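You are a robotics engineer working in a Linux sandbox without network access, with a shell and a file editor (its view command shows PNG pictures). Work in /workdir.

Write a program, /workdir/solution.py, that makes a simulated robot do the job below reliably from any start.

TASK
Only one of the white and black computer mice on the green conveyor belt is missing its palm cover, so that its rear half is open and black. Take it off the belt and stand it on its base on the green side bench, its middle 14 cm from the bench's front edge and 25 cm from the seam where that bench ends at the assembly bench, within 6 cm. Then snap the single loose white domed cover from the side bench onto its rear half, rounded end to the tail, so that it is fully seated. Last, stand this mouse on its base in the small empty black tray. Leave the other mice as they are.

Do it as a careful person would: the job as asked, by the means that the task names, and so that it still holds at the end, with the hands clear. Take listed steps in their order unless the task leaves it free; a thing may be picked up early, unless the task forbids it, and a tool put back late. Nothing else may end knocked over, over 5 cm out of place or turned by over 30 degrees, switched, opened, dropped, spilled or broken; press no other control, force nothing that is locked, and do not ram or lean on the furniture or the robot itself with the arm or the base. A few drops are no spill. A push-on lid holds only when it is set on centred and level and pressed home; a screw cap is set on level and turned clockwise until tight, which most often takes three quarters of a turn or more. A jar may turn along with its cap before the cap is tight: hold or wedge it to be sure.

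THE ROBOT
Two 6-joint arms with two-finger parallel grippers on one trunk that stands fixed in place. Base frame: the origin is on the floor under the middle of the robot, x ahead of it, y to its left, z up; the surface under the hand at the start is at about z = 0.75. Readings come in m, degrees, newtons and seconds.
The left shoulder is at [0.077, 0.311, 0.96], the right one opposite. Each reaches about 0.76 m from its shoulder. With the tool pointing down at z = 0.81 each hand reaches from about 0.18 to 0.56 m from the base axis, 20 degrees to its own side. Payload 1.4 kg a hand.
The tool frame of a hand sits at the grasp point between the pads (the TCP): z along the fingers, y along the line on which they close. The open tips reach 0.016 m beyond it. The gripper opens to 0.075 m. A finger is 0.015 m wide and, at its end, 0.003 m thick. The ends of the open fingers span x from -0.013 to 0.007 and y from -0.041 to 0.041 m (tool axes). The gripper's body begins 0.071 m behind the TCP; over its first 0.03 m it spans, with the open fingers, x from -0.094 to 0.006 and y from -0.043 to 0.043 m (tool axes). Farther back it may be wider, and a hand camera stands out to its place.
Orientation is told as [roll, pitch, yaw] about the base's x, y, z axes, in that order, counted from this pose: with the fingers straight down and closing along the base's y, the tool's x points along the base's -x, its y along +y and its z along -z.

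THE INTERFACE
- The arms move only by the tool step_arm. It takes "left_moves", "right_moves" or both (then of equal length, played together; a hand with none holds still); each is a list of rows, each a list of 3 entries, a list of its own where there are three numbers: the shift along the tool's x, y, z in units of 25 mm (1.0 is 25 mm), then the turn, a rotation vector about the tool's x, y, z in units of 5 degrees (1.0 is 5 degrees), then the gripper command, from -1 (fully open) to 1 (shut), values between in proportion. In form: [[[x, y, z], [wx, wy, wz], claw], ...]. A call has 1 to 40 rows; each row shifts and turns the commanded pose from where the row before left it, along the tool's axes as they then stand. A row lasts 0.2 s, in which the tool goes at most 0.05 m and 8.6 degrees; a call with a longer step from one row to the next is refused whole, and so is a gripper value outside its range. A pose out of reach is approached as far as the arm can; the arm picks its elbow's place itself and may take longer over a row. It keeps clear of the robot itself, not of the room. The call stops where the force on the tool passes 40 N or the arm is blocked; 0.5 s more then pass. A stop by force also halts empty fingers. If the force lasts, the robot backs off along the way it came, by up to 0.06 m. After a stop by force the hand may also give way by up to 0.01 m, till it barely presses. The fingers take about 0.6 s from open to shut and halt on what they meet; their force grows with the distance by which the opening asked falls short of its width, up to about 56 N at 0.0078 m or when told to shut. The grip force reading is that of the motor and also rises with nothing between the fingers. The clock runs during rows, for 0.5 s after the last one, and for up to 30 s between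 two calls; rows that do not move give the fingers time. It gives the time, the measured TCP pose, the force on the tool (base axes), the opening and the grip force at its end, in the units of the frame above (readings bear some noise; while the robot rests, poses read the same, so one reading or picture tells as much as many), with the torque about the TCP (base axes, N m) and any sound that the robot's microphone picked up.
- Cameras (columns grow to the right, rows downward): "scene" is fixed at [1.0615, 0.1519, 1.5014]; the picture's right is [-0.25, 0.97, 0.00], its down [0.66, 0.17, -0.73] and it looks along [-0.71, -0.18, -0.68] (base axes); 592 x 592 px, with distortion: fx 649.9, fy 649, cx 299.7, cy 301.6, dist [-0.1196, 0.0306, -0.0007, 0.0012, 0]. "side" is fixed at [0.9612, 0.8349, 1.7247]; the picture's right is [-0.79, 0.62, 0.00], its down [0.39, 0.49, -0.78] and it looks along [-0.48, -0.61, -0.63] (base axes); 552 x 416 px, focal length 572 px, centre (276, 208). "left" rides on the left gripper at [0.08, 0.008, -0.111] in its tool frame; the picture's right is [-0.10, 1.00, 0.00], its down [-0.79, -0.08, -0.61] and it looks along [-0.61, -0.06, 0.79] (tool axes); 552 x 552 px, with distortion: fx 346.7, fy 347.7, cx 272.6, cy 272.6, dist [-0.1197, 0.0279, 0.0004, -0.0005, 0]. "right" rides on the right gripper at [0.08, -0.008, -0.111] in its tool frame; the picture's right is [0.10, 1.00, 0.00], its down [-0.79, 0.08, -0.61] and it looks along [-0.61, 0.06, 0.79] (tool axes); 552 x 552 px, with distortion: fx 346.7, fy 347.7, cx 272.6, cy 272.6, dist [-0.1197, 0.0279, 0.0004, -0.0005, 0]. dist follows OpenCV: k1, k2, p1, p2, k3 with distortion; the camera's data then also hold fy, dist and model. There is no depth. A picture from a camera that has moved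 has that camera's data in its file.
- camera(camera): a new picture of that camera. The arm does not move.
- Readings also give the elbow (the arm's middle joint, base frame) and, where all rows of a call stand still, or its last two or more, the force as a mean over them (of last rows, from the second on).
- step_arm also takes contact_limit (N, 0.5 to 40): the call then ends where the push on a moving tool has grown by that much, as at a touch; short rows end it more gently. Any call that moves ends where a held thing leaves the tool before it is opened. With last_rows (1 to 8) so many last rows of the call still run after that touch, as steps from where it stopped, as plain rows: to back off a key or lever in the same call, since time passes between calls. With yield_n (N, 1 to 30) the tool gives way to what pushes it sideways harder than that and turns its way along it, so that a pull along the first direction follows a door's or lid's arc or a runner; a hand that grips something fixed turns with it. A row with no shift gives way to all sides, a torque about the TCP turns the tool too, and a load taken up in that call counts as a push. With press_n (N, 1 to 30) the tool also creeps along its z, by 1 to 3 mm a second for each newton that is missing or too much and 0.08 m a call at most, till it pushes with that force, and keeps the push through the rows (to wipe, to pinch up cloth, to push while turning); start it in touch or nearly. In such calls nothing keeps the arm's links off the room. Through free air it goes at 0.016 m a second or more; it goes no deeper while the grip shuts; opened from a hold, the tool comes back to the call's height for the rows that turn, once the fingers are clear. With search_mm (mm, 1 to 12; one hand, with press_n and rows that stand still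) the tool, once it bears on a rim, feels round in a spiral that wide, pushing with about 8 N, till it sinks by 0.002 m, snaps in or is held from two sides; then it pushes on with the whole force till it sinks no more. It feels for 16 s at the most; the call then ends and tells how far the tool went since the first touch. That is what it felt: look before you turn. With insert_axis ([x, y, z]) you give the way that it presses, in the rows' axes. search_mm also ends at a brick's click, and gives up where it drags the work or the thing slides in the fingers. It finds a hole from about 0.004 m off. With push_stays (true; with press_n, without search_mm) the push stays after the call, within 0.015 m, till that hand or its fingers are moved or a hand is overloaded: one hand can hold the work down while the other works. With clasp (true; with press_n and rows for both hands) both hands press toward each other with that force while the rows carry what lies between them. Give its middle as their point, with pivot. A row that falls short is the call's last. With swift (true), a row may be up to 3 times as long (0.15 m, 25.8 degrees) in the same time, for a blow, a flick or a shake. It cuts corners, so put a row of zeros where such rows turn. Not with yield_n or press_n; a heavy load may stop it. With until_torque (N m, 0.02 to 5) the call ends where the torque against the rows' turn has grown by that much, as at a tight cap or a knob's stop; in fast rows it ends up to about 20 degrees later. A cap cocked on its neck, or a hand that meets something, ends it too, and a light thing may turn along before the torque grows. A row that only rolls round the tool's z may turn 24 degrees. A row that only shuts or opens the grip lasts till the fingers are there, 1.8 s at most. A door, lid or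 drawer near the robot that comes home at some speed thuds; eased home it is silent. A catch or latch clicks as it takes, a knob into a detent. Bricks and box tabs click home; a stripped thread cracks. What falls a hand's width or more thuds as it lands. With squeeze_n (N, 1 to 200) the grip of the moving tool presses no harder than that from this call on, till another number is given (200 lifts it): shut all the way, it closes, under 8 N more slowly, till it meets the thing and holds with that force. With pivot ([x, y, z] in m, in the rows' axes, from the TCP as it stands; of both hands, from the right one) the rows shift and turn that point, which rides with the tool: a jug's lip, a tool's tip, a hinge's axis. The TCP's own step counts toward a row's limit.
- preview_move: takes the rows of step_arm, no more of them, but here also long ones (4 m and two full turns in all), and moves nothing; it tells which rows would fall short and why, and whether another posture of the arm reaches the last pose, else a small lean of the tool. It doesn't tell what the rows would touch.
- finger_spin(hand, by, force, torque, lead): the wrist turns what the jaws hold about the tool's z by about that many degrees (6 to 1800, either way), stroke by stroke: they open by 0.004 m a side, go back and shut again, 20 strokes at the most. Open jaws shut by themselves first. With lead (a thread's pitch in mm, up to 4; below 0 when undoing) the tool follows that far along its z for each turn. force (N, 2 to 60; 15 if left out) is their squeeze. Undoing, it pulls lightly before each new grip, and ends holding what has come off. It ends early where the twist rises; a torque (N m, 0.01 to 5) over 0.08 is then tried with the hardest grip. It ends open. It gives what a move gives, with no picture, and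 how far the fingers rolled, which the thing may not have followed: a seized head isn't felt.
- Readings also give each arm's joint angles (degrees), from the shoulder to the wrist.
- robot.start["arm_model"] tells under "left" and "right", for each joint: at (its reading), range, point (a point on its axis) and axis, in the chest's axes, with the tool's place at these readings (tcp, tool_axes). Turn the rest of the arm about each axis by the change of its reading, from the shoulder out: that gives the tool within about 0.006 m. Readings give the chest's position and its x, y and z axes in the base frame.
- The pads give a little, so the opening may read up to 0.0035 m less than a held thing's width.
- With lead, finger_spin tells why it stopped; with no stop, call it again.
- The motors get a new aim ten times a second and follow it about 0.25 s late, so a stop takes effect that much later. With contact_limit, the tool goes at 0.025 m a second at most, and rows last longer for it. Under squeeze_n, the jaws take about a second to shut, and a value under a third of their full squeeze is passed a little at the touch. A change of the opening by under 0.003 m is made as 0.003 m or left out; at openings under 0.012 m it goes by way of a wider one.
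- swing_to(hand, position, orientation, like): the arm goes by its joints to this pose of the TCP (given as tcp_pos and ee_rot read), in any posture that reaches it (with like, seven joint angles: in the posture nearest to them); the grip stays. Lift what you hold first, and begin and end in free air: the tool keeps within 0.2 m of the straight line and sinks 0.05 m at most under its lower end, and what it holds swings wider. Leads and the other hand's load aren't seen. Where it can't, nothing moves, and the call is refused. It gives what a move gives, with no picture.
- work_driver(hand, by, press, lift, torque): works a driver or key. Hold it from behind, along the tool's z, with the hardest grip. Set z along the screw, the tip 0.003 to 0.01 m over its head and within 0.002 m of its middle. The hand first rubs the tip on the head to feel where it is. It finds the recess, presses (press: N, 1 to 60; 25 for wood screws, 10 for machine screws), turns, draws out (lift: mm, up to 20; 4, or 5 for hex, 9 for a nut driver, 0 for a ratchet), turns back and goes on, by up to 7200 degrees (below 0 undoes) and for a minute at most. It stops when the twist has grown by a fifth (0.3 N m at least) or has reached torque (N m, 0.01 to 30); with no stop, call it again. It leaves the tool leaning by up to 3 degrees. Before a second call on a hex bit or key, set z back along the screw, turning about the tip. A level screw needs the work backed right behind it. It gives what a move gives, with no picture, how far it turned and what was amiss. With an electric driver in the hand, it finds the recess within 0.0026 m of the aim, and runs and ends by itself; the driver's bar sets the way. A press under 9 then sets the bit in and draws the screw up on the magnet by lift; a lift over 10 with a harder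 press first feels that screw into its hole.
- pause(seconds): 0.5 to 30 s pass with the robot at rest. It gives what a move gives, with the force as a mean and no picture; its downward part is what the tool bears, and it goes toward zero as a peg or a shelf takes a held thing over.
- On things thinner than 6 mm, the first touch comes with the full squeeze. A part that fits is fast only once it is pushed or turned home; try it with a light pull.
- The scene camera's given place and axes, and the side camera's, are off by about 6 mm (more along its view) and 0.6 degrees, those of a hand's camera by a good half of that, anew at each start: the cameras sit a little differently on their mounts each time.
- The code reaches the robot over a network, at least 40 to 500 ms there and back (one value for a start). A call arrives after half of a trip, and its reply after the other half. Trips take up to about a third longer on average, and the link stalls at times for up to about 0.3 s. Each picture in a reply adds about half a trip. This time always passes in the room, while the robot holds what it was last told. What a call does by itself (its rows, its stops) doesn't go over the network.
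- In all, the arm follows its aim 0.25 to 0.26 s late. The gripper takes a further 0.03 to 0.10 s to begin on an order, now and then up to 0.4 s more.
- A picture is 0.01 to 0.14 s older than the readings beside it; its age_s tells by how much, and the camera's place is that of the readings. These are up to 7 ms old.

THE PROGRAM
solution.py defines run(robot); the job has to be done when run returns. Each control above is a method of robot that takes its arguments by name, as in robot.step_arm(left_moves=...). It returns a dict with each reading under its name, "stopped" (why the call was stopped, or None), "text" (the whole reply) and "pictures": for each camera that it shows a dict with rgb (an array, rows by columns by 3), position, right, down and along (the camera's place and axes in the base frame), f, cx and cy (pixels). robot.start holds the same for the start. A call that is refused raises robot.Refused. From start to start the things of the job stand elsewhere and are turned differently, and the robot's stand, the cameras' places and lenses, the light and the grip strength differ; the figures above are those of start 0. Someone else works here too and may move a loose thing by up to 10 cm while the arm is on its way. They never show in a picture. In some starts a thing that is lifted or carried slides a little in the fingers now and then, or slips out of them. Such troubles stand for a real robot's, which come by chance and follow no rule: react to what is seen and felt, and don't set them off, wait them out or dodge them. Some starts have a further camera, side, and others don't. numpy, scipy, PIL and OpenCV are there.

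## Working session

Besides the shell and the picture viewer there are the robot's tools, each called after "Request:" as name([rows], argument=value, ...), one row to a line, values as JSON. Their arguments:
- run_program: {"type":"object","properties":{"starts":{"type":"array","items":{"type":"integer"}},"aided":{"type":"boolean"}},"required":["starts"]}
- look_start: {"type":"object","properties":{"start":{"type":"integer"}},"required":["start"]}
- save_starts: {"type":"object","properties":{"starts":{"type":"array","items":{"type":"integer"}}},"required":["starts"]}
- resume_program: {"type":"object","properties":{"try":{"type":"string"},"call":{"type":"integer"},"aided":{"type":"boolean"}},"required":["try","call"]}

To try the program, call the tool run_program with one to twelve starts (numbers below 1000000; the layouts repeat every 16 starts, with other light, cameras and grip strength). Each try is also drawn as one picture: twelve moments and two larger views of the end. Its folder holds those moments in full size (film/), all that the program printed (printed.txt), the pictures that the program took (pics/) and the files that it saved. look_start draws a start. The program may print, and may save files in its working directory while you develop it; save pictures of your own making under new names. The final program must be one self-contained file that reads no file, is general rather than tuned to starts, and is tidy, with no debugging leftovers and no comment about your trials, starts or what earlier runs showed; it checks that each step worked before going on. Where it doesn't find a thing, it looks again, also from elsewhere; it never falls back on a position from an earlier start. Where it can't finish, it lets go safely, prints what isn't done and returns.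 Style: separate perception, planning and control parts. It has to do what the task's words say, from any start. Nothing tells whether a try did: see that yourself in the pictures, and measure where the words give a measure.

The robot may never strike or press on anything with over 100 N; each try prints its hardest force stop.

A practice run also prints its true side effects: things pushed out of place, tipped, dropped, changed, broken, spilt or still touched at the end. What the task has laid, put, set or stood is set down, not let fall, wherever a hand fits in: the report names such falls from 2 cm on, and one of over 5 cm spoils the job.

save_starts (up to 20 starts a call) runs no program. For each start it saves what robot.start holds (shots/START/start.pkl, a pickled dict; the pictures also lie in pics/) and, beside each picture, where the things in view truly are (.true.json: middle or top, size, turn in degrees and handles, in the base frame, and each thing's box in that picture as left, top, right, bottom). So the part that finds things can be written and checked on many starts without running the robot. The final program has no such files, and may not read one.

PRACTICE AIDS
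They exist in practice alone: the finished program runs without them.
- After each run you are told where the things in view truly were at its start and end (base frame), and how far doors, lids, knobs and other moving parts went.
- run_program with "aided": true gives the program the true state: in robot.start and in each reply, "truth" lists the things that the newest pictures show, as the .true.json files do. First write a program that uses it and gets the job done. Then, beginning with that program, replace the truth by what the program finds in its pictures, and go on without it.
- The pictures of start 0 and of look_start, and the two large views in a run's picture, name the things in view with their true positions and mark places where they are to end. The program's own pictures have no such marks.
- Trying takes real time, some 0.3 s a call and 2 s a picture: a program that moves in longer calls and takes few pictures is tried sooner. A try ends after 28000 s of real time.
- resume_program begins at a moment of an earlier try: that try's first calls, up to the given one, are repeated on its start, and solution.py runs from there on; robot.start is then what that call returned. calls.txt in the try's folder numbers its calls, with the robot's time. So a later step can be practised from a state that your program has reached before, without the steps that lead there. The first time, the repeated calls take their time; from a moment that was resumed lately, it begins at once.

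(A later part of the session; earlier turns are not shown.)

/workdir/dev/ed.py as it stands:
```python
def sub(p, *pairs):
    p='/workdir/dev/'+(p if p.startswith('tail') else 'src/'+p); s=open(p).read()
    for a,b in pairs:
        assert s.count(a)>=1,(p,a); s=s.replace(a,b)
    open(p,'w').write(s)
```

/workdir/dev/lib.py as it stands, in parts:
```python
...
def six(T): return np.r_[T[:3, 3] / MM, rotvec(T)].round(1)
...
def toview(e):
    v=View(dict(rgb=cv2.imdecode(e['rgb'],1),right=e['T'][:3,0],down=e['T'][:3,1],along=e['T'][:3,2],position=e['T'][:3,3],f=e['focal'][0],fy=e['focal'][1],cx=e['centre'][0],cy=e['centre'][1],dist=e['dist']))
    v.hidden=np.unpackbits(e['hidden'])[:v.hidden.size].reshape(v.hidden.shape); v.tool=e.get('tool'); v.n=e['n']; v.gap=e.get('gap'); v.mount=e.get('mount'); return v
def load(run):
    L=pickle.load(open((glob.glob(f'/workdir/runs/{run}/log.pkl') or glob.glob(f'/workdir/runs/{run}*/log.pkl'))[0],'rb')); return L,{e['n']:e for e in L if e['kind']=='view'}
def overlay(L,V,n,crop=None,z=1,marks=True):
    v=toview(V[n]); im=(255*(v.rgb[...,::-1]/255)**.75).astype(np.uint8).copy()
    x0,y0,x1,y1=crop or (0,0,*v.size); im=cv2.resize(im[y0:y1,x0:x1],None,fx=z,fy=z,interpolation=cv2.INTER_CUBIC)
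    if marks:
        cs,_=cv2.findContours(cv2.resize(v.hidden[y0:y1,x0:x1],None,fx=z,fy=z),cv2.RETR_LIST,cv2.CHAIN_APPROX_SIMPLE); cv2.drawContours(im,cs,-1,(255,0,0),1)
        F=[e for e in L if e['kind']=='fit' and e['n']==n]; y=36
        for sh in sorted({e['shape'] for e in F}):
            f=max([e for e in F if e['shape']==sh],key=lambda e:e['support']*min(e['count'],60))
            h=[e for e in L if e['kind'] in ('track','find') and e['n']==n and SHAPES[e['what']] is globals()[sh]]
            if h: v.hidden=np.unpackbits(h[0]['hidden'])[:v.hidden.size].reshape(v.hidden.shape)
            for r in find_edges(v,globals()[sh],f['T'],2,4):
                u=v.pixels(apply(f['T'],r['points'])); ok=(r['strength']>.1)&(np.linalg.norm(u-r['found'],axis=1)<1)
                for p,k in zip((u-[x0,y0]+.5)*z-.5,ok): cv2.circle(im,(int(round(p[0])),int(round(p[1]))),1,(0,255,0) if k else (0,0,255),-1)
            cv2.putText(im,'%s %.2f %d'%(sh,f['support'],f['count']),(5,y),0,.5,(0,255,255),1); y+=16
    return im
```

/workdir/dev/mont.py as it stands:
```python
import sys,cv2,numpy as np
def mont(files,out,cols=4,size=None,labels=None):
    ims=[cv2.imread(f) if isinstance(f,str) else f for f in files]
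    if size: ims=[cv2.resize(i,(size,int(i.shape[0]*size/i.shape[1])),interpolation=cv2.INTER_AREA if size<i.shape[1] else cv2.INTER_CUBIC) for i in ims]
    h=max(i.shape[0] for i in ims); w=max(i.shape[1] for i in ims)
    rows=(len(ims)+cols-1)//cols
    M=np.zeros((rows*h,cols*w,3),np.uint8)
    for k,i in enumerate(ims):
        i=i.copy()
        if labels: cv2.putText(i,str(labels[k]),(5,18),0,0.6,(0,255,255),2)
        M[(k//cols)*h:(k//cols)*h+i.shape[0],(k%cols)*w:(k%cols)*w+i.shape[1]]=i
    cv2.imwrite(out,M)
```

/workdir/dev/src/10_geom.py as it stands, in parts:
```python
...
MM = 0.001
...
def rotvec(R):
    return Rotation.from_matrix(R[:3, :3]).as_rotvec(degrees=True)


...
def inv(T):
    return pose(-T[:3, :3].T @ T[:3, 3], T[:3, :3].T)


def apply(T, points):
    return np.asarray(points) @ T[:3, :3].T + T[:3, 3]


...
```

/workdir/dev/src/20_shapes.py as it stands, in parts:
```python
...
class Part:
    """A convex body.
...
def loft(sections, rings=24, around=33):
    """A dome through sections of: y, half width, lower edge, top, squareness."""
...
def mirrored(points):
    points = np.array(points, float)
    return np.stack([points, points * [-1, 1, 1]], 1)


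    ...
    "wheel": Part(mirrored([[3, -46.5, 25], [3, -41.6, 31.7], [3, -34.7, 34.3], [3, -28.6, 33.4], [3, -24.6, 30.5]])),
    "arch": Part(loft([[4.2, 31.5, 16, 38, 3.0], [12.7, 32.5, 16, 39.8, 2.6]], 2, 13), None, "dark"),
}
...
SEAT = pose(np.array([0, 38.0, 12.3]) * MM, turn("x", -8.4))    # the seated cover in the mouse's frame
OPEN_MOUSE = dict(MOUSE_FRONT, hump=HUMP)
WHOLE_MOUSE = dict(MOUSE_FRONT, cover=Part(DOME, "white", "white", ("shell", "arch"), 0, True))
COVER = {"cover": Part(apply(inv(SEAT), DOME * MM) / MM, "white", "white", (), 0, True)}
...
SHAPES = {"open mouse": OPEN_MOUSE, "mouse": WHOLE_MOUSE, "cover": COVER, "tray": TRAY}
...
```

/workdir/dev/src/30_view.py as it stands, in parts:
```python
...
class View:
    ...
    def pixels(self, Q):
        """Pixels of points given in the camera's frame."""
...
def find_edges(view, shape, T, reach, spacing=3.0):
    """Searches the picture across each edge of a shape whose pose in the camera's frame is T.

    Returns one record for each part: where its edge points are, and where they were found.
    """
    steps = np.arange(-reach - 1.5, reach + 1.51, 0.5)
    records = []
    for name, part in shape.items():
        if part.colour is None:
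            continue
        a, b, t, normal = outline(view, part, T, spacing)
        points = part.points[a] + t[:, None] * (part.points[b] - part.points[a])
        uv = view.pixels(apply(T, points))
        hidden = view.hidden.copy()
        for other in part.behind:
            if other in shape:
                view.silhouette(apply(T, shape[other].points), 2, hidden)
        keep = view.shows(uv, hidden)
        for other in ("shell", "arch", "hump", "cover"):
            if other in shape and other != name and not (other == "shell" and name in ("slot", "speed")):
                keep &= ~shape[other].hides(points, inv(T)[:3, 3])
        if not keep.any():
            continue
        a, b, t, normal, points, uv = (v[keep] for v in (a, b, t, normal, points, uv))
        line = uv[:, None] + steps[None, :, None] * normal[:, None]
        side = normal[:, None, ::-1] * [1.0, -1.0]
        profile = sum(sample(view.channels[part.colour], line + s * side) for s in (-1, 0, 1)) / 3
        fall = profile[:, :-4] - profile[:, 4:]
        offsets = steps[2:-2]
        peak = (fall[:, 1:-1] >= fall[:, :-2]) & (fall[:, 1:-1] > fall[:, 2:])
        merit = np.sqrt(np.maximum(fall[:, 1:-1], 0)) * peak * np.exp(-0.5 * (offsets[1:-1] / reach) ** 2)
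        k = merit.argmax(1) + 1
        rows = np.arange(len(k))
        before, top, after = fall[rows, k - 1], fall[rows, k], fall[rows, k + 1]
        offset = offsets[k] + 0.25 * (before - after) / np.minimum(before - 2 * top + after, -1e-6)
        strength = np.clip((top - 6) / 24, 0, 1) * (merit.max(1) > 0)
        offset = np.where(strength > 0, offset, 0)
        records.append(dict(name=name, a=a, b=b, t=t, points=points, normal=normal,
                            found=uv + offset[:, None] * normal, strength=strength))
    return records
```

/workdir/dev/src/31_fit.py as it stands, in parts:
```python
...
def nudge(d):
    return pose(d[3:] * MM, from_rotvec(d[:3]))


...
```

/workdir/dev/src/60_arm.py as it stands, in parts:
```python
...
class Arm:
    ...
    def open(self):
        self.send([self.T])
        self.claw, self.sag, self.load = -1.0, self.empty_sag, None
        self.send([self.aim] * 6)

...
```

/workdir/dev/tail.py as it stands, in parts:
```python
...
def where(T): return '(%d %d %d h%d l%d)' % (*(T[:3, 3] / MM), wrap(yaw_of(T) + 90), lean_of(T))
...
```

```bash
cd /workdir/dev && export OMP_NUM_THREADS=1 OPENBLAS_NUM_THREADS=1; cat fitmodel.py; for s in 15 6 10 14; do echo == $s; awk '/stand_on_bench/{p=1} /lay_cover/{p=0} p' ../runs/017_start$s/out.txt | cut -c1-130; done
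```

```text
import pickle,sys,json
exec(open('src/10_geom.py').read()); exec(open('src/30_view.py').read())
class Part:
    def __init__(s,points,colour=None,behind=(),open_end=None):
        g=np.asarray(points,float)*MM
        s.points=g.reshape(-1,3); s.colour=colour; s.behind=behind; s.open=np.zeros(len(s.points),bool); s.ring=None
        if open_end is not None:
            idx=np.arange(len(s.points)).reshape(g.shape[:2]); idx=idx if open_end==0 else idx[::-1]
            s.ring,s.inner=idx[0],idx[1]; s.open[s.ring]=True
def loft(table,rings=24,around=33):
    t=np.array(table,float); k=np.arange(len(t))
    y,w,lo,hi,n=PchipInterpolator(k,t)(np.linspace(0,k[-1],rings)).T[:,:,None]
    a=np.linspace(0,np.pi,around); c,s=np.cos(a),np.sin(a); r=(abs(c)**n+abs(s)**n)**(-1/n)
    return np.stack([w*r*c,y+0*c,lo+(hi-lo)*r*s],-1)
def mirror(p):
    p=np.array(p,float); return np.r_[p,p*[-1,1,1]]
P0=dict(
 shell=[[-63,9,15,18,3],[-61,18,14,21,3],[-56,25,14,24,3],[-47,28.5,16,27.5,3],[-25,30,19,33,3],[4,31.3,22,37.5,3]],
 # half width, y, height of the base
 base=[[9,-62,13],[19,-58.5,13],[26,-50,13],[28.5,-35,14],[31,-10,15],[32.8,11,15.5],[32.5,22,14],[31,32,12.5],[27,43,10.5],[20,53,9],[10,60,7.5],[0,62.5,7]],
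 foot=[[9,-61],[19,-57.5],[25,-49],[27.5,-35],[30,-10],[31.5,11],[31.5,22],[30,32],[26,43],[19,53],[10,59],[0,61.5]],
 strip=[[27,-54,16],[27,-52,22],[31,-45,15],[31,-44,24],[32,-33,18],[33,-20,22],[30,-33,26],[33,2,24],[31,3,21],[31,3,27]],
 speed=[[0,-17.5,35.5],[4,-13,36.2],[4,-1,37.7],[0,3,38.2]],
 slot=[[4.3,-49,27],[4.3,-35,30.8],[4.3,-20,34]],
)
C0=dict(cover=[[14,33,15,38,2.5],[24,32.5,13.4,36.5,2.5],[35,30.5,11.7,33,2.5],[46,25.5,9.9,27,2.5],[55,18,8.5,20,2.5],[61,8.5,7.5,13,2.5],[62.7,1,7.2,8,2.5]])
def mouse(P):
    b=np.array(P['base']); f=np.array(P['foot'])
    sl=Part(mirror(P['slot']),'slot',('wheel','speed')); sl.open[[2,5]]=True
    return dict(shell=Part(loft(P['shell']),'white',('strip','wheel'),-1),
      base=Part(mirror(np.r_[b,np.c_[f,0*f[:,0]]]),'dark',('shell','strip','arch','hump','cover')),
      strip=Part(P['strip'],'yellow'),speed=Part(mirror(P['speed']),'yellow'),slot=sl,
      wheel=Part(mirror([[3,-44,29],[3,-39,35],[3,-33,37],[3,-27,35],[3,-24,33]])),
      arch=Part(loft([[4,32,15,38,2.8],[13.5,32.7,15,39.3,2.6]],2,13)),
      hump=Part(mirror([[24,14,15],[12,14,33],[12,30,29],[12,44,22],[22,40,12],[13,50,10],[9,55,14]])))
def cover(P):
    t=np.array(P['cover']); t[:,2]=15-0.158*(t[:,0]-14)
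    return dict(cover=Part(loft(t),'white',(),0))
def draw(view,shape,T,rec=None,z=3,crop=110):
    c=view.pixels(apply(T,np.concatenate([p.points for p in shape.values()])).mean(0))
    o=np.clip(c.astype(int)-crop,0,view.size-2*crop)
    im=(255*(view.rgb[o[1]:o[1]+2*crop,o[0]:o[0]+2*crop,::-1]/255)**.7).astype(np.uint8); im=cv2.resize(im,None,fx=z,fy=z,interpolation=cv2.INTER_CUBIC)
    for r in rec or find_edges(view,shape,T,3):
        for p,s in zip((view.pixels(apply(T,r['points']))-o+.5)*z-.5,r['strength']): cv2.circle(im,(int(round(p[0])),int(round(p[1]))),1,(0,0,255) if s>0 else (255,0,255),-1)
    return im
def pack(P): return np.concatenate([np.ravel(v) for v in P.values()]).astype(float)
def unpack(x,P):
    o={};k=0
    for n,v in P.items(): v=np.array(v); o[n]=x[k:k+v.size].reshape(v.shape); k+=v.size
    return o
def delta(d): return pose(d[3:]*MM,from_rotvec(d[:3]))
def fit(build,P,sig,views,Tc,To,which,reaches,vs=(.1,.3),osig=None):
    """views[n], Tc[n] camera poses, To[k] object poses, which = list of (n,k)"""
    x0=pack(P); x=x0.copy(); nx=len(x); No=len(To); N=len(views)
    o=np.zeros((No,6)); c=np.zeros((N,6))
    pw=np.r_[1/sig,np.tile(1/np.array(osig if osig is not None else [5,5,5,10,10,10.]),No),np.tile([1/vs[0]]*3+[1/vs[1]]*3,N)]**2
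    for reach in reaches:
        sh=build(unpack(x,P)); dsh=[]
        for i in range(nx):
            y=x.copy();y[i]+=.01;s2=build(unpack(y,P)); dsh.append({k:(s2[k].points-sh[k].points)/.01 for k in sh})
        dP={k:np.array([d[k] for d in dsh]) for k in sh}
        H=np.diag(pw); g=pw*np.r_[x-x0,o.ravel(),c.ravel()]; st={}
        for n,k in which:
            v=views[n]; TT=lambda ok,cn: inv(Tc[n])@To[k]@delta(cn)@delta(ok)
            T=TT(o[k],c[n])
            for r in find_edges(v,sh,T,reach):
                res=lambda T,p: ((v.pixels(apply(T,p))-r['found'])*r['normal']).sum(1)
                e=res(T,r['points']); Jp=np.stack([(res(T,r['points']+1e-6*a)-e)/1e-6 for a in np.eye(3)],1)
                d=dP[r['name']]; dp=d[:,r['a']]*(1-r['t'])[:,None]+d[:,r['b']]*r['t'][:,None]
                Jx=np.einsum('kni,ni->nk',dp,Jp)
                Jo=np.stack([(res(TT(o[k]+1e-3*a,c[n]),r['points'])-e)/1e-3 for a in np.eye(6)],1)
                J=np.c_[Jx,Jo,Jo]; w=r['strength']/(1+(e/max(.5,reach/4))**2)/1.0**2
                ix=np.r_[np.arange(nx),nx+6*k+np.arange(6),nx+6*No+6*n+np.arange(6)]
                H[np.ix_(ix,ix)]+=J.T@(J*w[:,None]); g[ix]+=J.T@(w*e)
                st.setdefault(r['name'],[]).append(np.where(r['strength']>0,abs(e),9))
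        d=-np.linalg.solve(H,g); x+=d[:nx]; o+=d[nx:nx+6*No].reshape(-1,6); c+=d[nx+6*No:].reshape(-1,6)
        print(reach,{k:(round(float(np.median(np.concatenate(v))),2),round(float((np.concatenate(v)<1).mean()),2)) for k,v in st.items()})
    return unpack(x,P),o,c
def finger_mask(L,h):
    ims=np.array([r['cam']['rgb'] for r in L if r['hand']==h]).astype(np.float32)
    m=(np.percentile(ims[...,1]-ims[...,0],70,axis=0)<8).astype(np.uint8); m[:215]=0
    return cv2.dilate(cv2.erode(m,np.ones((2,2))),np.ones((9,9)))
if __name__=='__main__':
    from mont import mont
    np.set_printoptions(precision=1,suppress=True,linewidth=200)
    L=pickle.load(open('../runs/003_start1/log.pkl','rb'))[1:];S=pickle.load(open('q3.pkl','rb'))
    V=[View(r['cam']) for r in L]; M={h:finger_mask(L,h) for h in('left','right')}
    for v,r in zip(V,L): v.hidden=M[r['hand']].copy()
    Tc=[pose(p,R) for p,R in zip(S['P'],S['R'])]
    To=[flat_pose(.527,.21,.753,-153)@flat_pose(0.0008,-.0028,0,1.3)]
    sig=pack({k:np.ones_like(v,float)*(1.5 if k!='shell' else np.array([1,2,2,2,.5])) for k,v in P0.items()})
    P,o,c=fit(mouse,P0,sig,V[:40],Tc,To,[(n,0) for n in range(40)],[7,6,5,4,4,3,3,2,2,2,2])
    print(o,c.std(0))
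    for k,v in P.items(): print(k,np.round(v,1).tolist())
    Tm=To[0]@delta(o[0])
    ims=[draw(V[n],mouse(P),inv(Tc[n])@To[0]@delta(c[n])@delta(o[0]),z=2) for n in [1,4,8,12,15,26,32,39]]
    To=[pose([.29,-.02,.753])@flat_pose(0,0,0,-90)@pose([0,-.0175,0],turn('x',9))@pose([0,-.014,-.015])]
    sig=pack({'cover':np.ones((7,5))*[1,2,1e-3,2,.5]}); sig[0]=1e-3
    C,o,c=fit(cover,C0,sig,V[40:],Tc[40:],To,[(n,0) for n in range(43)],[9,7,6,5,4,4,3,3,2,2,2,2],vs=(.2,.7))
    print(o,c.std(0)); print(np.round(C['cover'],1).tolist())
    ims+=[draw(V[40+n],cover(C),inv(Tc[40+n])@To[0]@delta(c[n])@delta(o[0]),z=3,crop=73) for n in [4,12,28,34]]
    pickle.dump((P,C,Tm),open('model1.pkl','wb'))
    mont(ims,'m1.png',4)
== 15
# 4 t=8 stand_on_bench
  plan 4 open mouse (650 185 750 h-40 l0) left y36 h89 t42 -> (351 133 750 h-53 l0) z22  room 22
    ? 7 open mouse 0.14 ['(652 183 762 h-42 l3)'] 4.2s
    ? 7 mouse 0.045 ['(615 344 757 h-1 l4)'] 0.3s
    ? 7 mouse 0.045 [] 0.4s
  plan 7 open mouse (652 183 762 h-42 l3) left y36 h89 t42 -> (351 133 750 h-53 l0) z22  room 33
      . 11 open mouse ['0.83/162', '0.79/159'] [ 0.8 -0.9  0.  -0.5  0.3  0.5]
      . 13 open mouse ['0.46/347', '0.59/353'] [ 2.7 -1.9 -0.9  0.6 -0.4 -0.3]
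      . 18 open mouse ['0.51/355', '0.51/354'] None
    ? 18 open mouse 0.03 [] 0.2s
   TROUBLE 18 the open mouse is not where it was ['stand_on_bench', 'fetch', 'pick', 'descend', 'sight']
Trying again: the open mouse is not where it was
# 18 t=68 recover
# 19 t=71 survey
    ? 22 open mouse 0.3 ['(650 185 750 h-40 l0)'] 2.2s
    ? 22 tray 0.3 [] 1.4s
    ? 22 cover 0.3 ['(348 -22 749 h1 l0)', '(622 25 750 h-15 l0)'] 1.7s
    ? 23 tray 0.3 ['(354 -274 749 h30 l0)'] 1.6s
# 23 t=77 stand_on_bench
  plan 23 open mouse (650 185 750 h-40 l0) left y36 h89 t42 -> (351 133 750 h-53 l0) z22  room 22
    ? 26 open mouse 0.14 ['(655 185 761 h-42 l3)'] 4.5s
    ? 26 mouse 0.045 ['(616 346 757 h-1 l4)'] 0.3s
    ? 26 mouse 0.045 [] 0.3s
  plan 26 open mouse (655 185 761 h-42 l3) left y36 h89 t42 -> (351 133 750 h-53 l0) z22  room 31
      . 30 open mouse ['0.83/149', '0.84/149'] [ 4.  -1.6 -0.1 -0.8  0.6  0.6]
      . 32 open mouse ['0.72/177', '0.79/179'] [ 0.6  0.5  1.4  0.1 -0.1 -0.1]
      . 38 open mouse ['0.43/354', '0.59/357'] [-0.2 -3.3 -0.6  0.6 -0.4 -0.1]
      . 44 open mouse ['0.60/346', '0.59/345'] [-0.3 -0.2 -0.5  0.   0.   0.1]
      . 47 open mouse ['0.40/407', '0.60/415'] [ 0.8 -1.3 -0.9  0.5  0.1 -0.1]
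      . 49 open mouse ['0.58/410', '0.58/410', '0.56/411'] [ 0.   0.1  0.2 -0.   0.   0. ]
      . 55 open mouse ['0.57/411', '0.57/411', '0.59/412'] [-0.   0.1 -0.2  0.1 -0.   0.1]
      . 57 open mouse ['0.29/411', '0.56/420', '0.21/410'] [-0.3  0.7 -0.7  3.2  0.5 -0.8]
      . 67 open mouse ['0.07/153', '0.83/166'] [-3.2  2.3  2.8 -4.7 -1.   1. ]
== 6
# 3 t=8 stand_on_bench
  plan 3 open mouse (688 193 750 h166 l0) left y20 h-89 t36 -> (382 136 750 h-127 l0) z22  room 31
    ? 6 open mouse 0.14 ['(698 193 762 h167 l2)'] 3.8s
    ? 6 mouse 0.045 ['(651 346 760 h0 l1)'] 0.3s
    ? 6 mouse 0.045 ['(642 36 760 h-15 l2)'] 0.3s
  plan 6 open mouse (698 193 762 h167 l2) left y20 h-89 t36 -> (382 136 750 h-127 l0) z22  room 32
      . 11 open mouse ['0.81/178', '0.82/178'] [-2.   0.3  0.3  0.1  0.1  0.1]
      . 14 open mouse ['0.64/130', '0.63/132'] [-0.8  1.4 -1.4 -0.4  0.1 -0.6]
      . 17 open mouse ['0.57/124', '0.67/132'] [ 1.9 -0.6  3.  -6.2  0.3  4. ]
      . 19 open mouse ['0.66/108', '0.64/107', '0.66/107'] [-0.1 -0.1  0.2  0.1 -0.   0.4]
      . 24 open mouse ['0.66/104', '0.70/104', '0.51/108'] [-1.6 -1.  -2.5  1.6  1.5 -1.9]
      . 26 open mouse ['0.53/104', '0.71/108', '0.47/105'] [-2.5  4.   6.8 -3.9 -3.1 -5.7]
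      . 37 open mouse ['0.36/201', '0.36/197'] None
    ? 37 open mouse 0.03 [] 0.2s
   TROUBLE 37 the open mouse is not where it was ['stand_on_bench', 'set_down', 'sight']
Trying again: the open mouse is not where it was
# 37 t=89 recover
# 38 t=91 survey
    ? 42 open mouse 0.3 ['(380 135 750 h-129 l0)'] 3.1s
    ? 42 tray 0.3 ['(406 -225 749 h-2 l0)'] 1.5s
    ? 42 cover 0.3 ['(383 -22 749 h0 l0)', '(664 25 749 h-15 l0)'] 1.8s
# 42 t=103 stand_on_bench
  plan 42 open mouse (380 135 750 h-129 l0) left y20 h89 t0 -> (382 136 750 h-127 l0) z22  room 26
    ? 45 open mouse 0.14 ['(392 133 752 h-128 l2)'] 3.4s
    ? 45 cover 0.045 [] 0.1s
  plan 45 open mouse (392 133 752 h-128 l2) left y20 h89 t0 -> (382 136 750 h-127 l0) z22  room 26
      . 49 open mouse ['0.95/261', '0.95/261'] [ 1.6  5.1 -0.7  0.7  0.1 -0.1]
      . 51 open mouse ['0.90/307', '0.90/307'] [ 1.3  1.2 -1.2  0.1 -0.1 -0.1]
      . 54 open mouse ['0.88/329', '0.88/329'] [ 1.1 -0.7  0.2 -0.1 -0.1  0.1]
      . 56 open mouse ['0.85/309', '0.85/309', '0.84/311'] [-0.6 -0.4  0.1  0.1 -0.   0.6]
      . 58 open mouse ['0.84/309', '0.84/309', '0.85/307'] [-0.1  0.2  0.1  0.   0.1  0.2]
      . 60 open mouse ['0.85/310', '0.84/309', '0.83/309'] [ 0.2 -0.5 -0.3 -0.   0.1 -0. ]
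      . 71 open mouse ['0.95/271', '0.94/271'] [-2.8  0.6  2.4 -0.4  0.5 -0.2]
== 10
# 4 t=11 stand_on_bench
  plan 4 open mouse (695 188 750 h-3 l0) left y-36 h89 t36 -> (392 185 750 h0 l0) z22  room 37
    ? 7 open mouse 0.14 ['(692 187 751 h-4 l1)'] 4.0s
    ? 7 mouse 0.045 ['(634 88 750 h-15 l1)'] 0.5s
  plan 7 open mouse (692 187 751 h-4 l1) left y-36 h89 t36 -> (392 185 750 h0 l0) z22  room 35
      . 11 open mouse ['0.86/212', '0.87/212'] [ 0.3  1.3  0.3  0.2 -0.1  0.1]
      . 13 open mouse ['0.83/214', '0.84/214'] [-1.2  0.8 -0.3  0.3 -0.   0. ]
      . 19 open mouse ['0.78/218', '0.78/218'] [-0.1 -0.7  0.5 -0.4  0.2 -0.1]
      . 21 open mouse ['0.81/189', '0.80/189', '0.84/190'] [-0.3  0.  -0.  -0.  -0.1 -0.4]
      . 27 open mouse ['0.83/190', '0.83/190', '0.82/190'] [-0.3  0.1  0.2 -0.1 -0.1 -0.1]
      . 29 open mouse ['0.78/190', '0.78/190', '0.79/191'] [-0.1 -0.1 -0.1  0.1 -0.   0.1]
   ! 37 step_arm ['heard: click, click']
      . 42 open mouse ['0.85/215', '0.85/215'] [-0.4  0.7  1.8 -0.2  0.2  0.4]
== 14
# 3 t=9 stand_on_bench
  plan 3 open mouse (712 159 750 h-29 l0) left y-36 h89 t36 -> (348 94 750 h-30 l0) z22  room 10
    ? 6 open mouse 0.14 ['(716 152 760 h-29 l1)'] 4.6s
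    ? 6 mouse 0.045 [] 0.2s
  plan 6 open mouse (716 152 760 h-29 l1) left y-34 h89 t42 -> (348 94 750 h-7 l0) z22  room 32
      . 10 open mouse ['0.87/216', '0.87/216'] [ 0.9 -2.3 -0.1 -0.7  0.1 -0.4]
      . 12 open mouse ['0.83/214', '0.83/214'] [-0.3 -0.2 -0.7  0.6  0.   0.1]
      . 15 open mouse ['0.68/206', '0.68/206'] [ 0.6 -1.6 -0.2 -0.4 -0.1 -0.4]
      . 17 open mouse ['0.77/166', '0.78/166', '0.70/167'] [-0.1  0.   0.4 -0.1 -0.   0.2]
      . 22 open mouse ['0.81/165', '0.80/166', '0.74/168'] [-0.  -0.  -0.  -0.  -0.   0.3]
   ! 23 step_arm ["left hand out of reach, approached as far as the arm can: row 19 (row 19: the arm would meet the robot's body; 
   TROUBLE 23 the left arm was stopped ['stand_on_bench', 'fetch', 'move']
Trying again: the left arm was stopped
# 23 t=73 recover
   ! 25 step_arm ["left hand out of reach, approached as far as the arm can: row 2 (row 2: the arm would meet the robot's body; sh
While setting down: the left arm was stopped
# 27 t=78 survey
    ? 30 open mouse 0.3 ['(368 101 749 h-9 l0)'] 3.0s
    ? 30 tray 0.3 ['(382 -282 749 h17 l0)'] 1.3s
    ? 30 cover 0.3 ['(344 -66 749 h-1 l0)', '(614 -21 750 h-5 l0)'] 2.4s
# 30 t=86 stand_on_bench
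  plan 30 open mouse (368 101 749 h-9 l0) left y20 h89 t0 -> (348 94 750 h-7 l0) z22  room 43
    ? 33 open mouse 0.14 ['(362 92 751 h-9 l1)'] 3.7s
    ? 33 cover 0.045 ['(341 -78 750 h0 l1)'] 0.1s
  plan 33 open mouse (362 92 751 h-9 l1) left y20 h89 t0 -> (348 94 750 h-7 l0) z22  room 43
      . 37 open mouse ['0.95/267', '0.95/267'] [-1.7  1.4 -1.7  0.4 -0.1 -0. ]
      . 40 open mouse ['0.92/318', '0.92/318'] [ 1.1 -1.5 -0.   0.2 -0.  -0.3]
      . 42 open mouse ['0.89/325', '0.89/325'] [-0.2 -0.3 -0.2  0.   0.1 -0. ]
      . 44 open mouse ['0.85/311', '0.85/311', '0.85/313'] [ 0.1 -0.2  0.  -0.   0.  -0.1]
      . 46 open mouse ['0.86/312', '0.86/313', '0.86/310'] [ 0.3 -0.   0.  -0.1  0.   0. ]
      . 48 open mouse ['0.86/313', '0.86/313', '0.86/313'] [-0.1 -0.  -0.1 -0.  -0.  -0.1]
      . 59 open mouse ['0.95/271', '0.95/271'] [ 1.5  0.5  1.6 -0.3  0.1  0. ]
```

```bash
cd /workdir/dev && export OMP_NUM_THREADS=1 OPENBLAS_NUM_THREADS=1; cat > t10.py <<'E'
from lib import *
ims=[];lab=[]
for run,n,crop in (('017_start6',11,(150,150,400,400)),('017_start6',14,(150,150,400,400)),('017_start6',19,(150,150,400,400)),('017_start15',18,(100,150,450,500)),('017_start15',47,(100,150,450,500)),('017_start10',19,(130,130,430,430))):
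    L,V=load(run); ims.append(overlay(L,V,n,crop,z=2)); lab.append('%s:%d'%(run,n))
mont(ims,'m1.png',3,600,lab)
E
python t10.py
```

```text
(no output)
```

View /workdir/dev/m1.png

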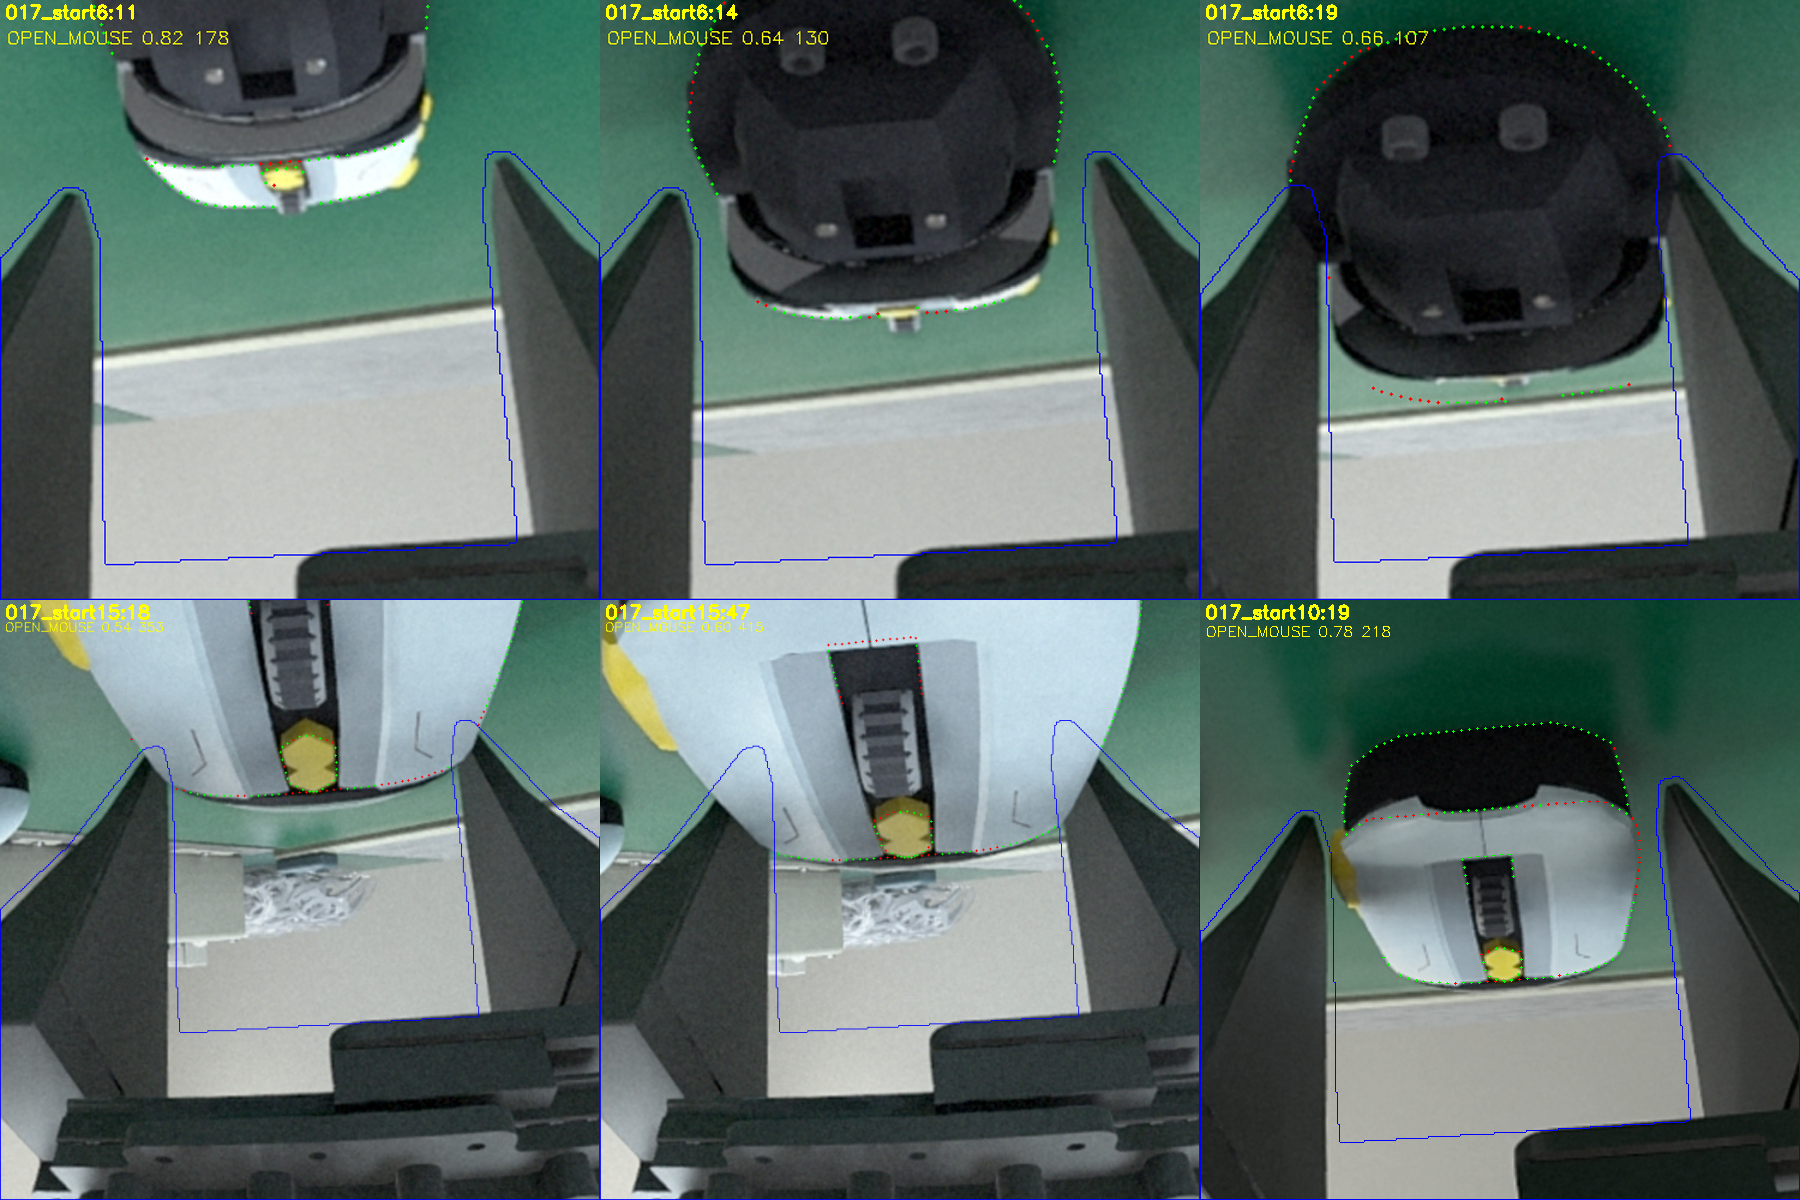

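```bash
cd /workdir/dev && export OMP_NUM_THREADS=1 OPENBLAS_NUM_THREADS=1; cp -r src src_v2; python - <<'E'
from ed import sub
sub('20_shapes.py',('''    "arch": Part(loft([[4.2, 31.5, 16, 38, 3.0], [12.7, 32.5, 16, 39.8, 2.6]], 2, 13), None, "dark"),''',
'''    "arch": Part(loft([[4.2, 31.5, 16, 38, 3.0], [12.7, 32.5, 16, 39.8, 2.6]], 2, 21), "dark", "dark",
                 ("base", "shell", "strip", "wheel", "hump", "cover")),'''))
sub('30_view.py',('''    """Searches the picture across each edge of a shape whose pose in the camera's frame is T.

    Returns one record for each part: where its edge points are, and where they were found.
    """
    steps = np.arange(-reach - 1.5, reach + 1.51, 0.5)
''','''    """Searches the picture across each edge of a shape whose pose in the camera's frame is T.

    Returns one record for each part: where its edge points are, and where they were found.
    The reach counts in grains: a grain is a pixel, or half a millimetre where that is more.
    """
    steps = np.arange(-reach - 1.5, reach + 1.51, 0.5)
'''),
('''        line = uv[:, None] + steps[None, :, None] * normal[:, None]
''','''        grain = np.clip(0.5 * MM * view.focal[0] / apply(T, points)[:, 2], 1, 3)
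        across = normal * grain[:, None]
        line = uv[:, None] + steps[None, :, None] * across[:, None]
'''),
('''        records.append(dict(name=name, a=a, b=b, t=t, points=points, normal=normal,
                            found=uv + offset[:, None] * normal, strength=strength))''',
'''        records.append(dict(name=name, a=a, b=b, t=t, points=points, normal=normal / grain[:, None],
                            found=uv + offset[:, None] * across, strength=strength))'''))
sub('../lib.py',("np.linalg.norm(u-r['found'],axis=1)<1","abs(((u-r['found'])*r['normal']).sum(1))<1"))
E
cat > fit3.py <<'E'
from lib import *
P0=dict(
 base=[[12.1, -61.3, 13.6], [20.0, -59.6, 13.6], [26.3, -54.9, 12.4], [30.5, -30.0, 15.4], [32.7, -10.2, 16.0],
        [32.5, 21.8, 14.1], [32.2, 34.2, 11.7], [27.7, 46.1, 10.6], [20.8, 55.1, 9.3], [13.1, 60.8, 8.5],
        [5.0, 63.4, 8.1], [13.9, -60.6, 0.4], [19.2, -58.1, 0.9], [25.5, -52.1, 1.3], [27.5, -37.1, 1.6],
        [30.3, 11.2, 2.0], [32.6, 20.5, 3.9], [31.8, 32.8, 2.8], [27.0, 44.5, 2.5], [20.5, 54.4, 2.0],
        [12.2, 61.1, 2.0], [2.9, 63.9, 2.7]],
 shell=[[-62.5, 10.2, 18.2, 19.2, 2.4], [-58.9, 20.6, 15.6, 20.0, 3.2], [-56.4, 23.5, 15.8, 21.3, 3.5],
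        [-50.0, 28.4, 17.4, 23.5, 3.2], [-24.4, 30.9, 22.4, 31.2, 3.0], [4.3, 31.0, 26.8, 37.2, 3.1]],
 slot=[[4.5, -52.1, 21.9], [4.6, -41.9, 24.6]],
 speed=[[1.1, -18.4, 33.0], [4.6, -14.0, 33.4], [4.4, -1.1, 36.2], [1.0, 1.7, 37.7]],
 arch=[[4.2, 31.5, 16, 38, 3.0], [12.7, 32.5, 16, 39.8, 2.6]],
 dome=[[13.3, 33.2, 15.9, 39.5, 2.5], [21.8, 33.6, 14.7, 39.2, 2.6], [33.1, 32.9, 13.0, 37.6, 2.5],
             [46.8, 28.0, 11.0, 31.8, 2.5], [56.7, 19.9, 9.6, 24.1, 2.6], [61.5, 12.8, 8.9, 17.9, 2.7],
             [64.2, 5.0, 8.5, 13.3, 2.6]],
 bias=[0,0,0,0.])
CH=['white','dark','yellow','slot']
def pack(P): return np.concatenate([np.ravel(v) for v in P.values()]).astype(float)
def unpack(x,P):
    o={};k=0
    for n,v in P.items(): v=np.array(v); o[n]=x[k:k+v.size].reshape(v.shape); k+=v.size
    return o
def pts(P):
    d=dict(base=mirrored(P['base']),shell=loft(P['shell']),slot=mirrored(P['slot']),speed=mirrored(P['speed']),arch=loft(P['arch'],2,21),cover=loft(P['dome']))
    return {k:v.reshape(-1,3)*MM for k,v in d.items()}
def install(P):
    p=pts(P)
    for sh in (OPEN_MOUSE,WHOLE_MOUSE,COVER):
        for k,part in sh.items():
            if k in p:
                part.points=apply(inv(SEAT),p[k]) if sh is COVER else p[k]
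                part.coarse=part.points[::5] if len(part.points)>200 else part.points
                if part.tone: part.faces=ConvexHull(part.coarse).equations
def collect(runs):
    D=[]
    for run in runs:
        L,V=load(run); snapped=False; seen=set()
        for e in L:
            if e['kind']=='call' and 'snap' in e['reply'].get('text',''): snapped=True
            if e['kind'] in('track','find') and e['n'] in V and V[e['n']]['side']!='fixed':
                if e['what']=='tray': continue
                Ts=[e['T']] if e['kind']=='track' else e['found'][:1]
                if not Ts or Ts[0] is None: continue
                if e['what']=='mouse' and e['kind']=='track' and not snapped: continue
                if e['what']!='mouse' and snapped: continue
                v=toview(V[e['n']]); v.hidden=np.unpackbits(e['hidden'])[:v.hidden.size].reshape(v.hidden.shape)
                T=inv(v.T)@Ts[0]; key=(e['what'],*np.round(T[:3,3]/.012),*np.round(rotvec(T)/10))
                if key in seen: continue
                seen.add(key); D.append(dict(run=run,n=e['n'],what=e['what'],v=v,T=T,T0=T))
    return D
def adjust(D,P,sig,reaches):
    x0=pack(P); x=x0.copy(); nx=len(x); pw=1/pack(sig)**2
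    for reach in reaches:
        Pc=unpack(x,P); install(Pc); p0=pts(Pc); dP={k:[] for k in p0}
        for i in range(nx):
            y=x.copy(); y[i]+=.01; p=pts(unpack(y,P))
            for k in p0: dP[k].append((p[k]-p0[k])/.01)
        dP={k:np.array(v,np.float32) for k,v in dP.items()}; H=np.diag(pw); g=pw*(x-x0); st={}; back=[]
        for d in D:
            v,T,sh=d['v'],d['T'],SHAPES[d['what']]; Js=[];Jo=[];E=[];W=[]
            for r in find_edges(v,sh,T,reach):
                res=lambda T,p: ((v.pixels(apply(T,p))-r['found'])*r['normal']).sum(1)
                e=res(T,r['points']); Jp=np.stack([(res(T,r['points']+1e-6*a)-e)/1e-6 for a in np.eye(3)],1)
                if sh is COVER: Jp=Jp@SEAT[:3,:3].T
                q=dP[r['name']]; dp=q[:,r['a']]*(1-r['t'])[:,None]+q[:,r['b']]*r['t'][:,None]
                Jx=np.einsum('kni,ni->nk',dp,Jp); Jo.append(np.stack([(res(T@nudge(1e-3*a),r['points'])-e)/1e-3 for a in np.eye(6)],1))
                c=nx-4+CH.index(sh[r['name']].colour); g1=np.linalg.norm(r['normal'],axis=1); Jx[:,c]=g1; e=e+x[c]*g1
                Js.append(Jx);E.append(e);W.append(r['strength']/(1+(e/max(.6,reach/4))**2))
                st.setdefault((d['what'],r['name']),[]).append(np.where(r['strength']>.1,abs(e),9))
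            if not Js: continue
            Jx,Jo,e,w=map(np.concatenate,(Js,Jo,E,W)); w=w*.2
            dd=inv(d['T0'])@T; dd=np.r_[rotvec(dd),dd[:3,3]/MM]; pr=1/np.array([3,3,3,6,6,6.])**2
            A=Jo.T@(Jo*w[:,None])+np.diag(pr); B=Jo.T@(Jx*w[:,None]); b=Jo.T@(w*e)+pr*dd; Ai=np.linalg.inv(A)
            H+=Jx.T@(Jx*w[:,None])-B.T@Ai@B; g+=Jx.T@(w*e)-B.T@Ai@b; back.append((d,Ai,B,b)); d['support']=np.mean((abs(e)<1)&(w>.005))
        dx=-np.linalg.solve(H,g); x+=dx
        for d,Ai,B,b in back: d['T']=d['T']@nudge(-Ai@(b+B@dx))
        print(reach,' '.join('%s/%s %.2f'%(k[0][:4],k[1],(np.concatenate(v)<1).mean()) for k,v in sorted(st.items())),x[-4:])
    P=unpack(x,P); install(P); return P
if __name__=='__main__':
    D=collect(['016_start1']+['017_start%d'%s for s in (0,2,5,6,8,10,14,15)])
    D=[d for d in D if not (d['run']=='017_start6' and 15<d['n']<40) and not (d['run'] in('017_start0','017_start15') and d['n']>(74 if d['run'][-1]=='0' else 122))]
    print(len(D),{k:sum(d['what']==k for d in D) for k in SHAPES})
    sig=dict(base=np.ones((22,3))*[.4,.4,.4],shell=np.ones((6,5))*[.5,.7,1,.7,.3],slot=np.ones((2,3)),speed=np.ones((4,3))*.7,arch=np.ones((2,5))*[.5,1,1,1,.4],dome=np.ones((7,5))*[.8,1,.7,1,.2],bias=[.5]*4)
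    P=adjust(D,P0,sig,[4,4,3,3,3,2,2,2,2,2])
    for k,v in P.items(): print(k,np.round(v,2 if k=='bias' else 1).tolist())
    for k in ('open mouse','mouse','cover'): print(k,np.mean([six(inv(d['T0'])@d['T']) for d in D if d['what']==k],0))
    print([(d['run'][9:],d['n'],d['what'][0],round(d['support'],2)) for d in D if d['support']<.7])
    pickle.dump(P,open('model4.pkl','wb'))
E
time python fit3.py
```

```text
230 {'open mouse': 117, 'mouse': 65, 'cover': 48, 'tray': 0}
4 cove/cover 0.94 mous/arch 0.33 mous/base 0.74 mous/cover 0.78 mous/shell 0.92 mous/slot 0.94 mous/speed 0.85 open/arch 0.22 open/base 0.94 open/shell 0.91 open/slot 0.92 open/speed 0.88 [ 0.33  0.16  0.53 -0.15]
4 cove/cover 0.96 mous/arch 0.91 mous/base 0.90 mous/cover 0.73 mous/shell 0.93 mous/slot 0.99 mous/speed 0.89 open/arch 0.59 open/base 0.98 open/shell 0.92 open/slot 0.99 open/speed 0.90 [ 0.42  0.2   0.56 -0.13]
3 cove/cover 0.96 mous/arch 0.93 mous/base 0.90 mous/cover 0.94 mous/shell 0.93 mous/slot 1.00 mous/speed 0.89 open/arch 0.92 open/base 0.98 open/shell 0.92 open/slot 0.99 open/speed 0.90 [ 0.37  0.15  0.51 -0.16]
3 cove/cover 0.96 mous/arch 0.98 mous/base 0.89 mous/cover 0.95 mous/shell 0.93 mous/slot 0.99 mous/speed 0.89 open/arch 0.92 open/base 0.98 open/shell 0.92 open/slot 0.99 open/speed 0.90 [ 0.35  0.14  0.49 -0.17]
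3 cove/cover 0.96 mous/arch 0.98 mous/base 0.89 mous/cover 0.95 mous/shell 0.93 mous/slot 0.99 mous/speed 0.89 open/arch 0.92 open/base 0.98 open/shell 0.92 open/slot 0.99 open/speed 0.90 [ 0.34  0.13  0.49 -0.17]
2 cove/cover 0.96 mous/arch 0.98 mous/base 0.89 mous/cover 0.95 mous/shell 0.93 mous/slot 0.99 mous/speed 0.89 open/arch 0.93 open/base 0.98 open/shell 0.92 open/slot 0.99 open/speed 0.90 [ 0.33  0.13  0.45 -0.18]
2 cove/cover 0.96 mous/arch 0.96 mous/base 0.89 mous/cover 0.95 mous/shell 0.93 mous/slot 0.99 mous/speed 0.89 open/arch 0.91 open/base 0.98 open/shell 0.92 open/slot 0.99 open/speed 0.90 [ 0.34  0.13  0.43 -0.19]
2 cove/cover 0.96 mous/arch 0.98 mous/base 0.90 mous/cover 0.95 mous/shell 0.93 mous/slot 0.99 mous/speed 0.89 open/arch 0.91 open/base 0.98 open/shell 0.92 open/slot 0.98 open/speed 0.90 [ 0.34  0.13  0.43 -0.19]
2 cove/cover 0.96 mous/arch 0.98 mous/base 0.90 mous/cover 0.95 mous/shell 0.93 mous/slot 0.99 mous/speed 0.89 open/arch 0.91 open/base 0.98 open/shell 0.92 open/slot 0.99 open/speed 0.90 [ 0.34  0.14  0.43 -0.19]
2 cove/cover 0.96 mous/arch 0.98 mous/base 0.90 mous/cover 0.95 mous/shell 0.93 mous/slot 0.99 mous/speed 0.89 open/arch 0.91 open/base 0.98 open/shell 0.92 open/slot 0.99 open/speed 0.90 [ 0.34  0.14  0.43 -0.19]
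base [[12.1, -61.3, 13.6], [20.1, -59.8, 13.6], [26.4, -54.6, 12.4], [30.6, -30.0, 15.4], [32.6, -10.2, 16.0], [32.6, 21.8, 14.2], [32.2, 34.2, 11.7], [28.0, 46.2, 10.5], [20.9, 55.2, 9.3], [13.2, 60.9, 8.6], [5.0, 63.5, 8.2], [14.0, -60.7, 0.1], [19.4, -58.2, 0.8], [25.5, -52.5, 1.4], [27.5, -37.1, 1.7], [30.3, 11.2, 2.0], [32.6, 20.5, 4.0], [32.0, 32.9, 2.9], [26.9, 44.5, 2.6], [20.5, 54.3, 2.3], [12.2, 61.3, 1.9], [3.5, 64.5, 2.0]]
shell [[-62.2, 10.6, 18.1, 19.1, 2.3], [-58.7, 20.5, 15.5, 20.2, 3.2], [-56.2, 23.5, 15.6, 21.2, 3.6], [-50.3, 28.2, 17.3, 23.1, 3.2], [-24.5, 30.7, 22.4, 31.0, 3.0], [4.0, 31.0, 25.8, 37.4, 3.4]]
slot [[4.6, -52.5, 22.2], [4.9, -42.0, 24.8]]
speed [[0.6, -18.3, 33.3], [4.2, -14.3, 34.0], [4.1, -1.9, 36.9], [0.6, 1.3, 37.9]]
arch [[4.2, 32.3, 16.2, 38.3, 3.2], [11.3, 32.3, 16.5, 38.4, 3.0]]
dome [[15.0, 32.8, 15.6, 39.9, 2.5], [21.9, 32.6, 14.6, 39.8, 2.5], [32.5, 32.2, 13.1, 38.2, 2.6], [47.0, 27.5, 11.3, 31.9, 2.6], [56.7, 19.6, 9.8, 24.3, 2.5], [61.5, 12.6, 9.0, 18.2, 2.7], [64.0, 5.3, 8.6, 13.2, 2.6]]
bias [0.34, 0.14, 0.43, -0.19]
open mouse [ 0.01 -0.02 -0.28 -0.19  0.01 -0.07]
mouse [ 0.03 -0.04 -0.01 -0.18  0.08 -0.01]
cover [-0.16 -2.99  2.61  0.75 -0.05 -0.01]
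[('14', 33, 'c', np.float64(0.68))]
real	1m31.753s
user	1m5.768s
sys	0m25.855s
```

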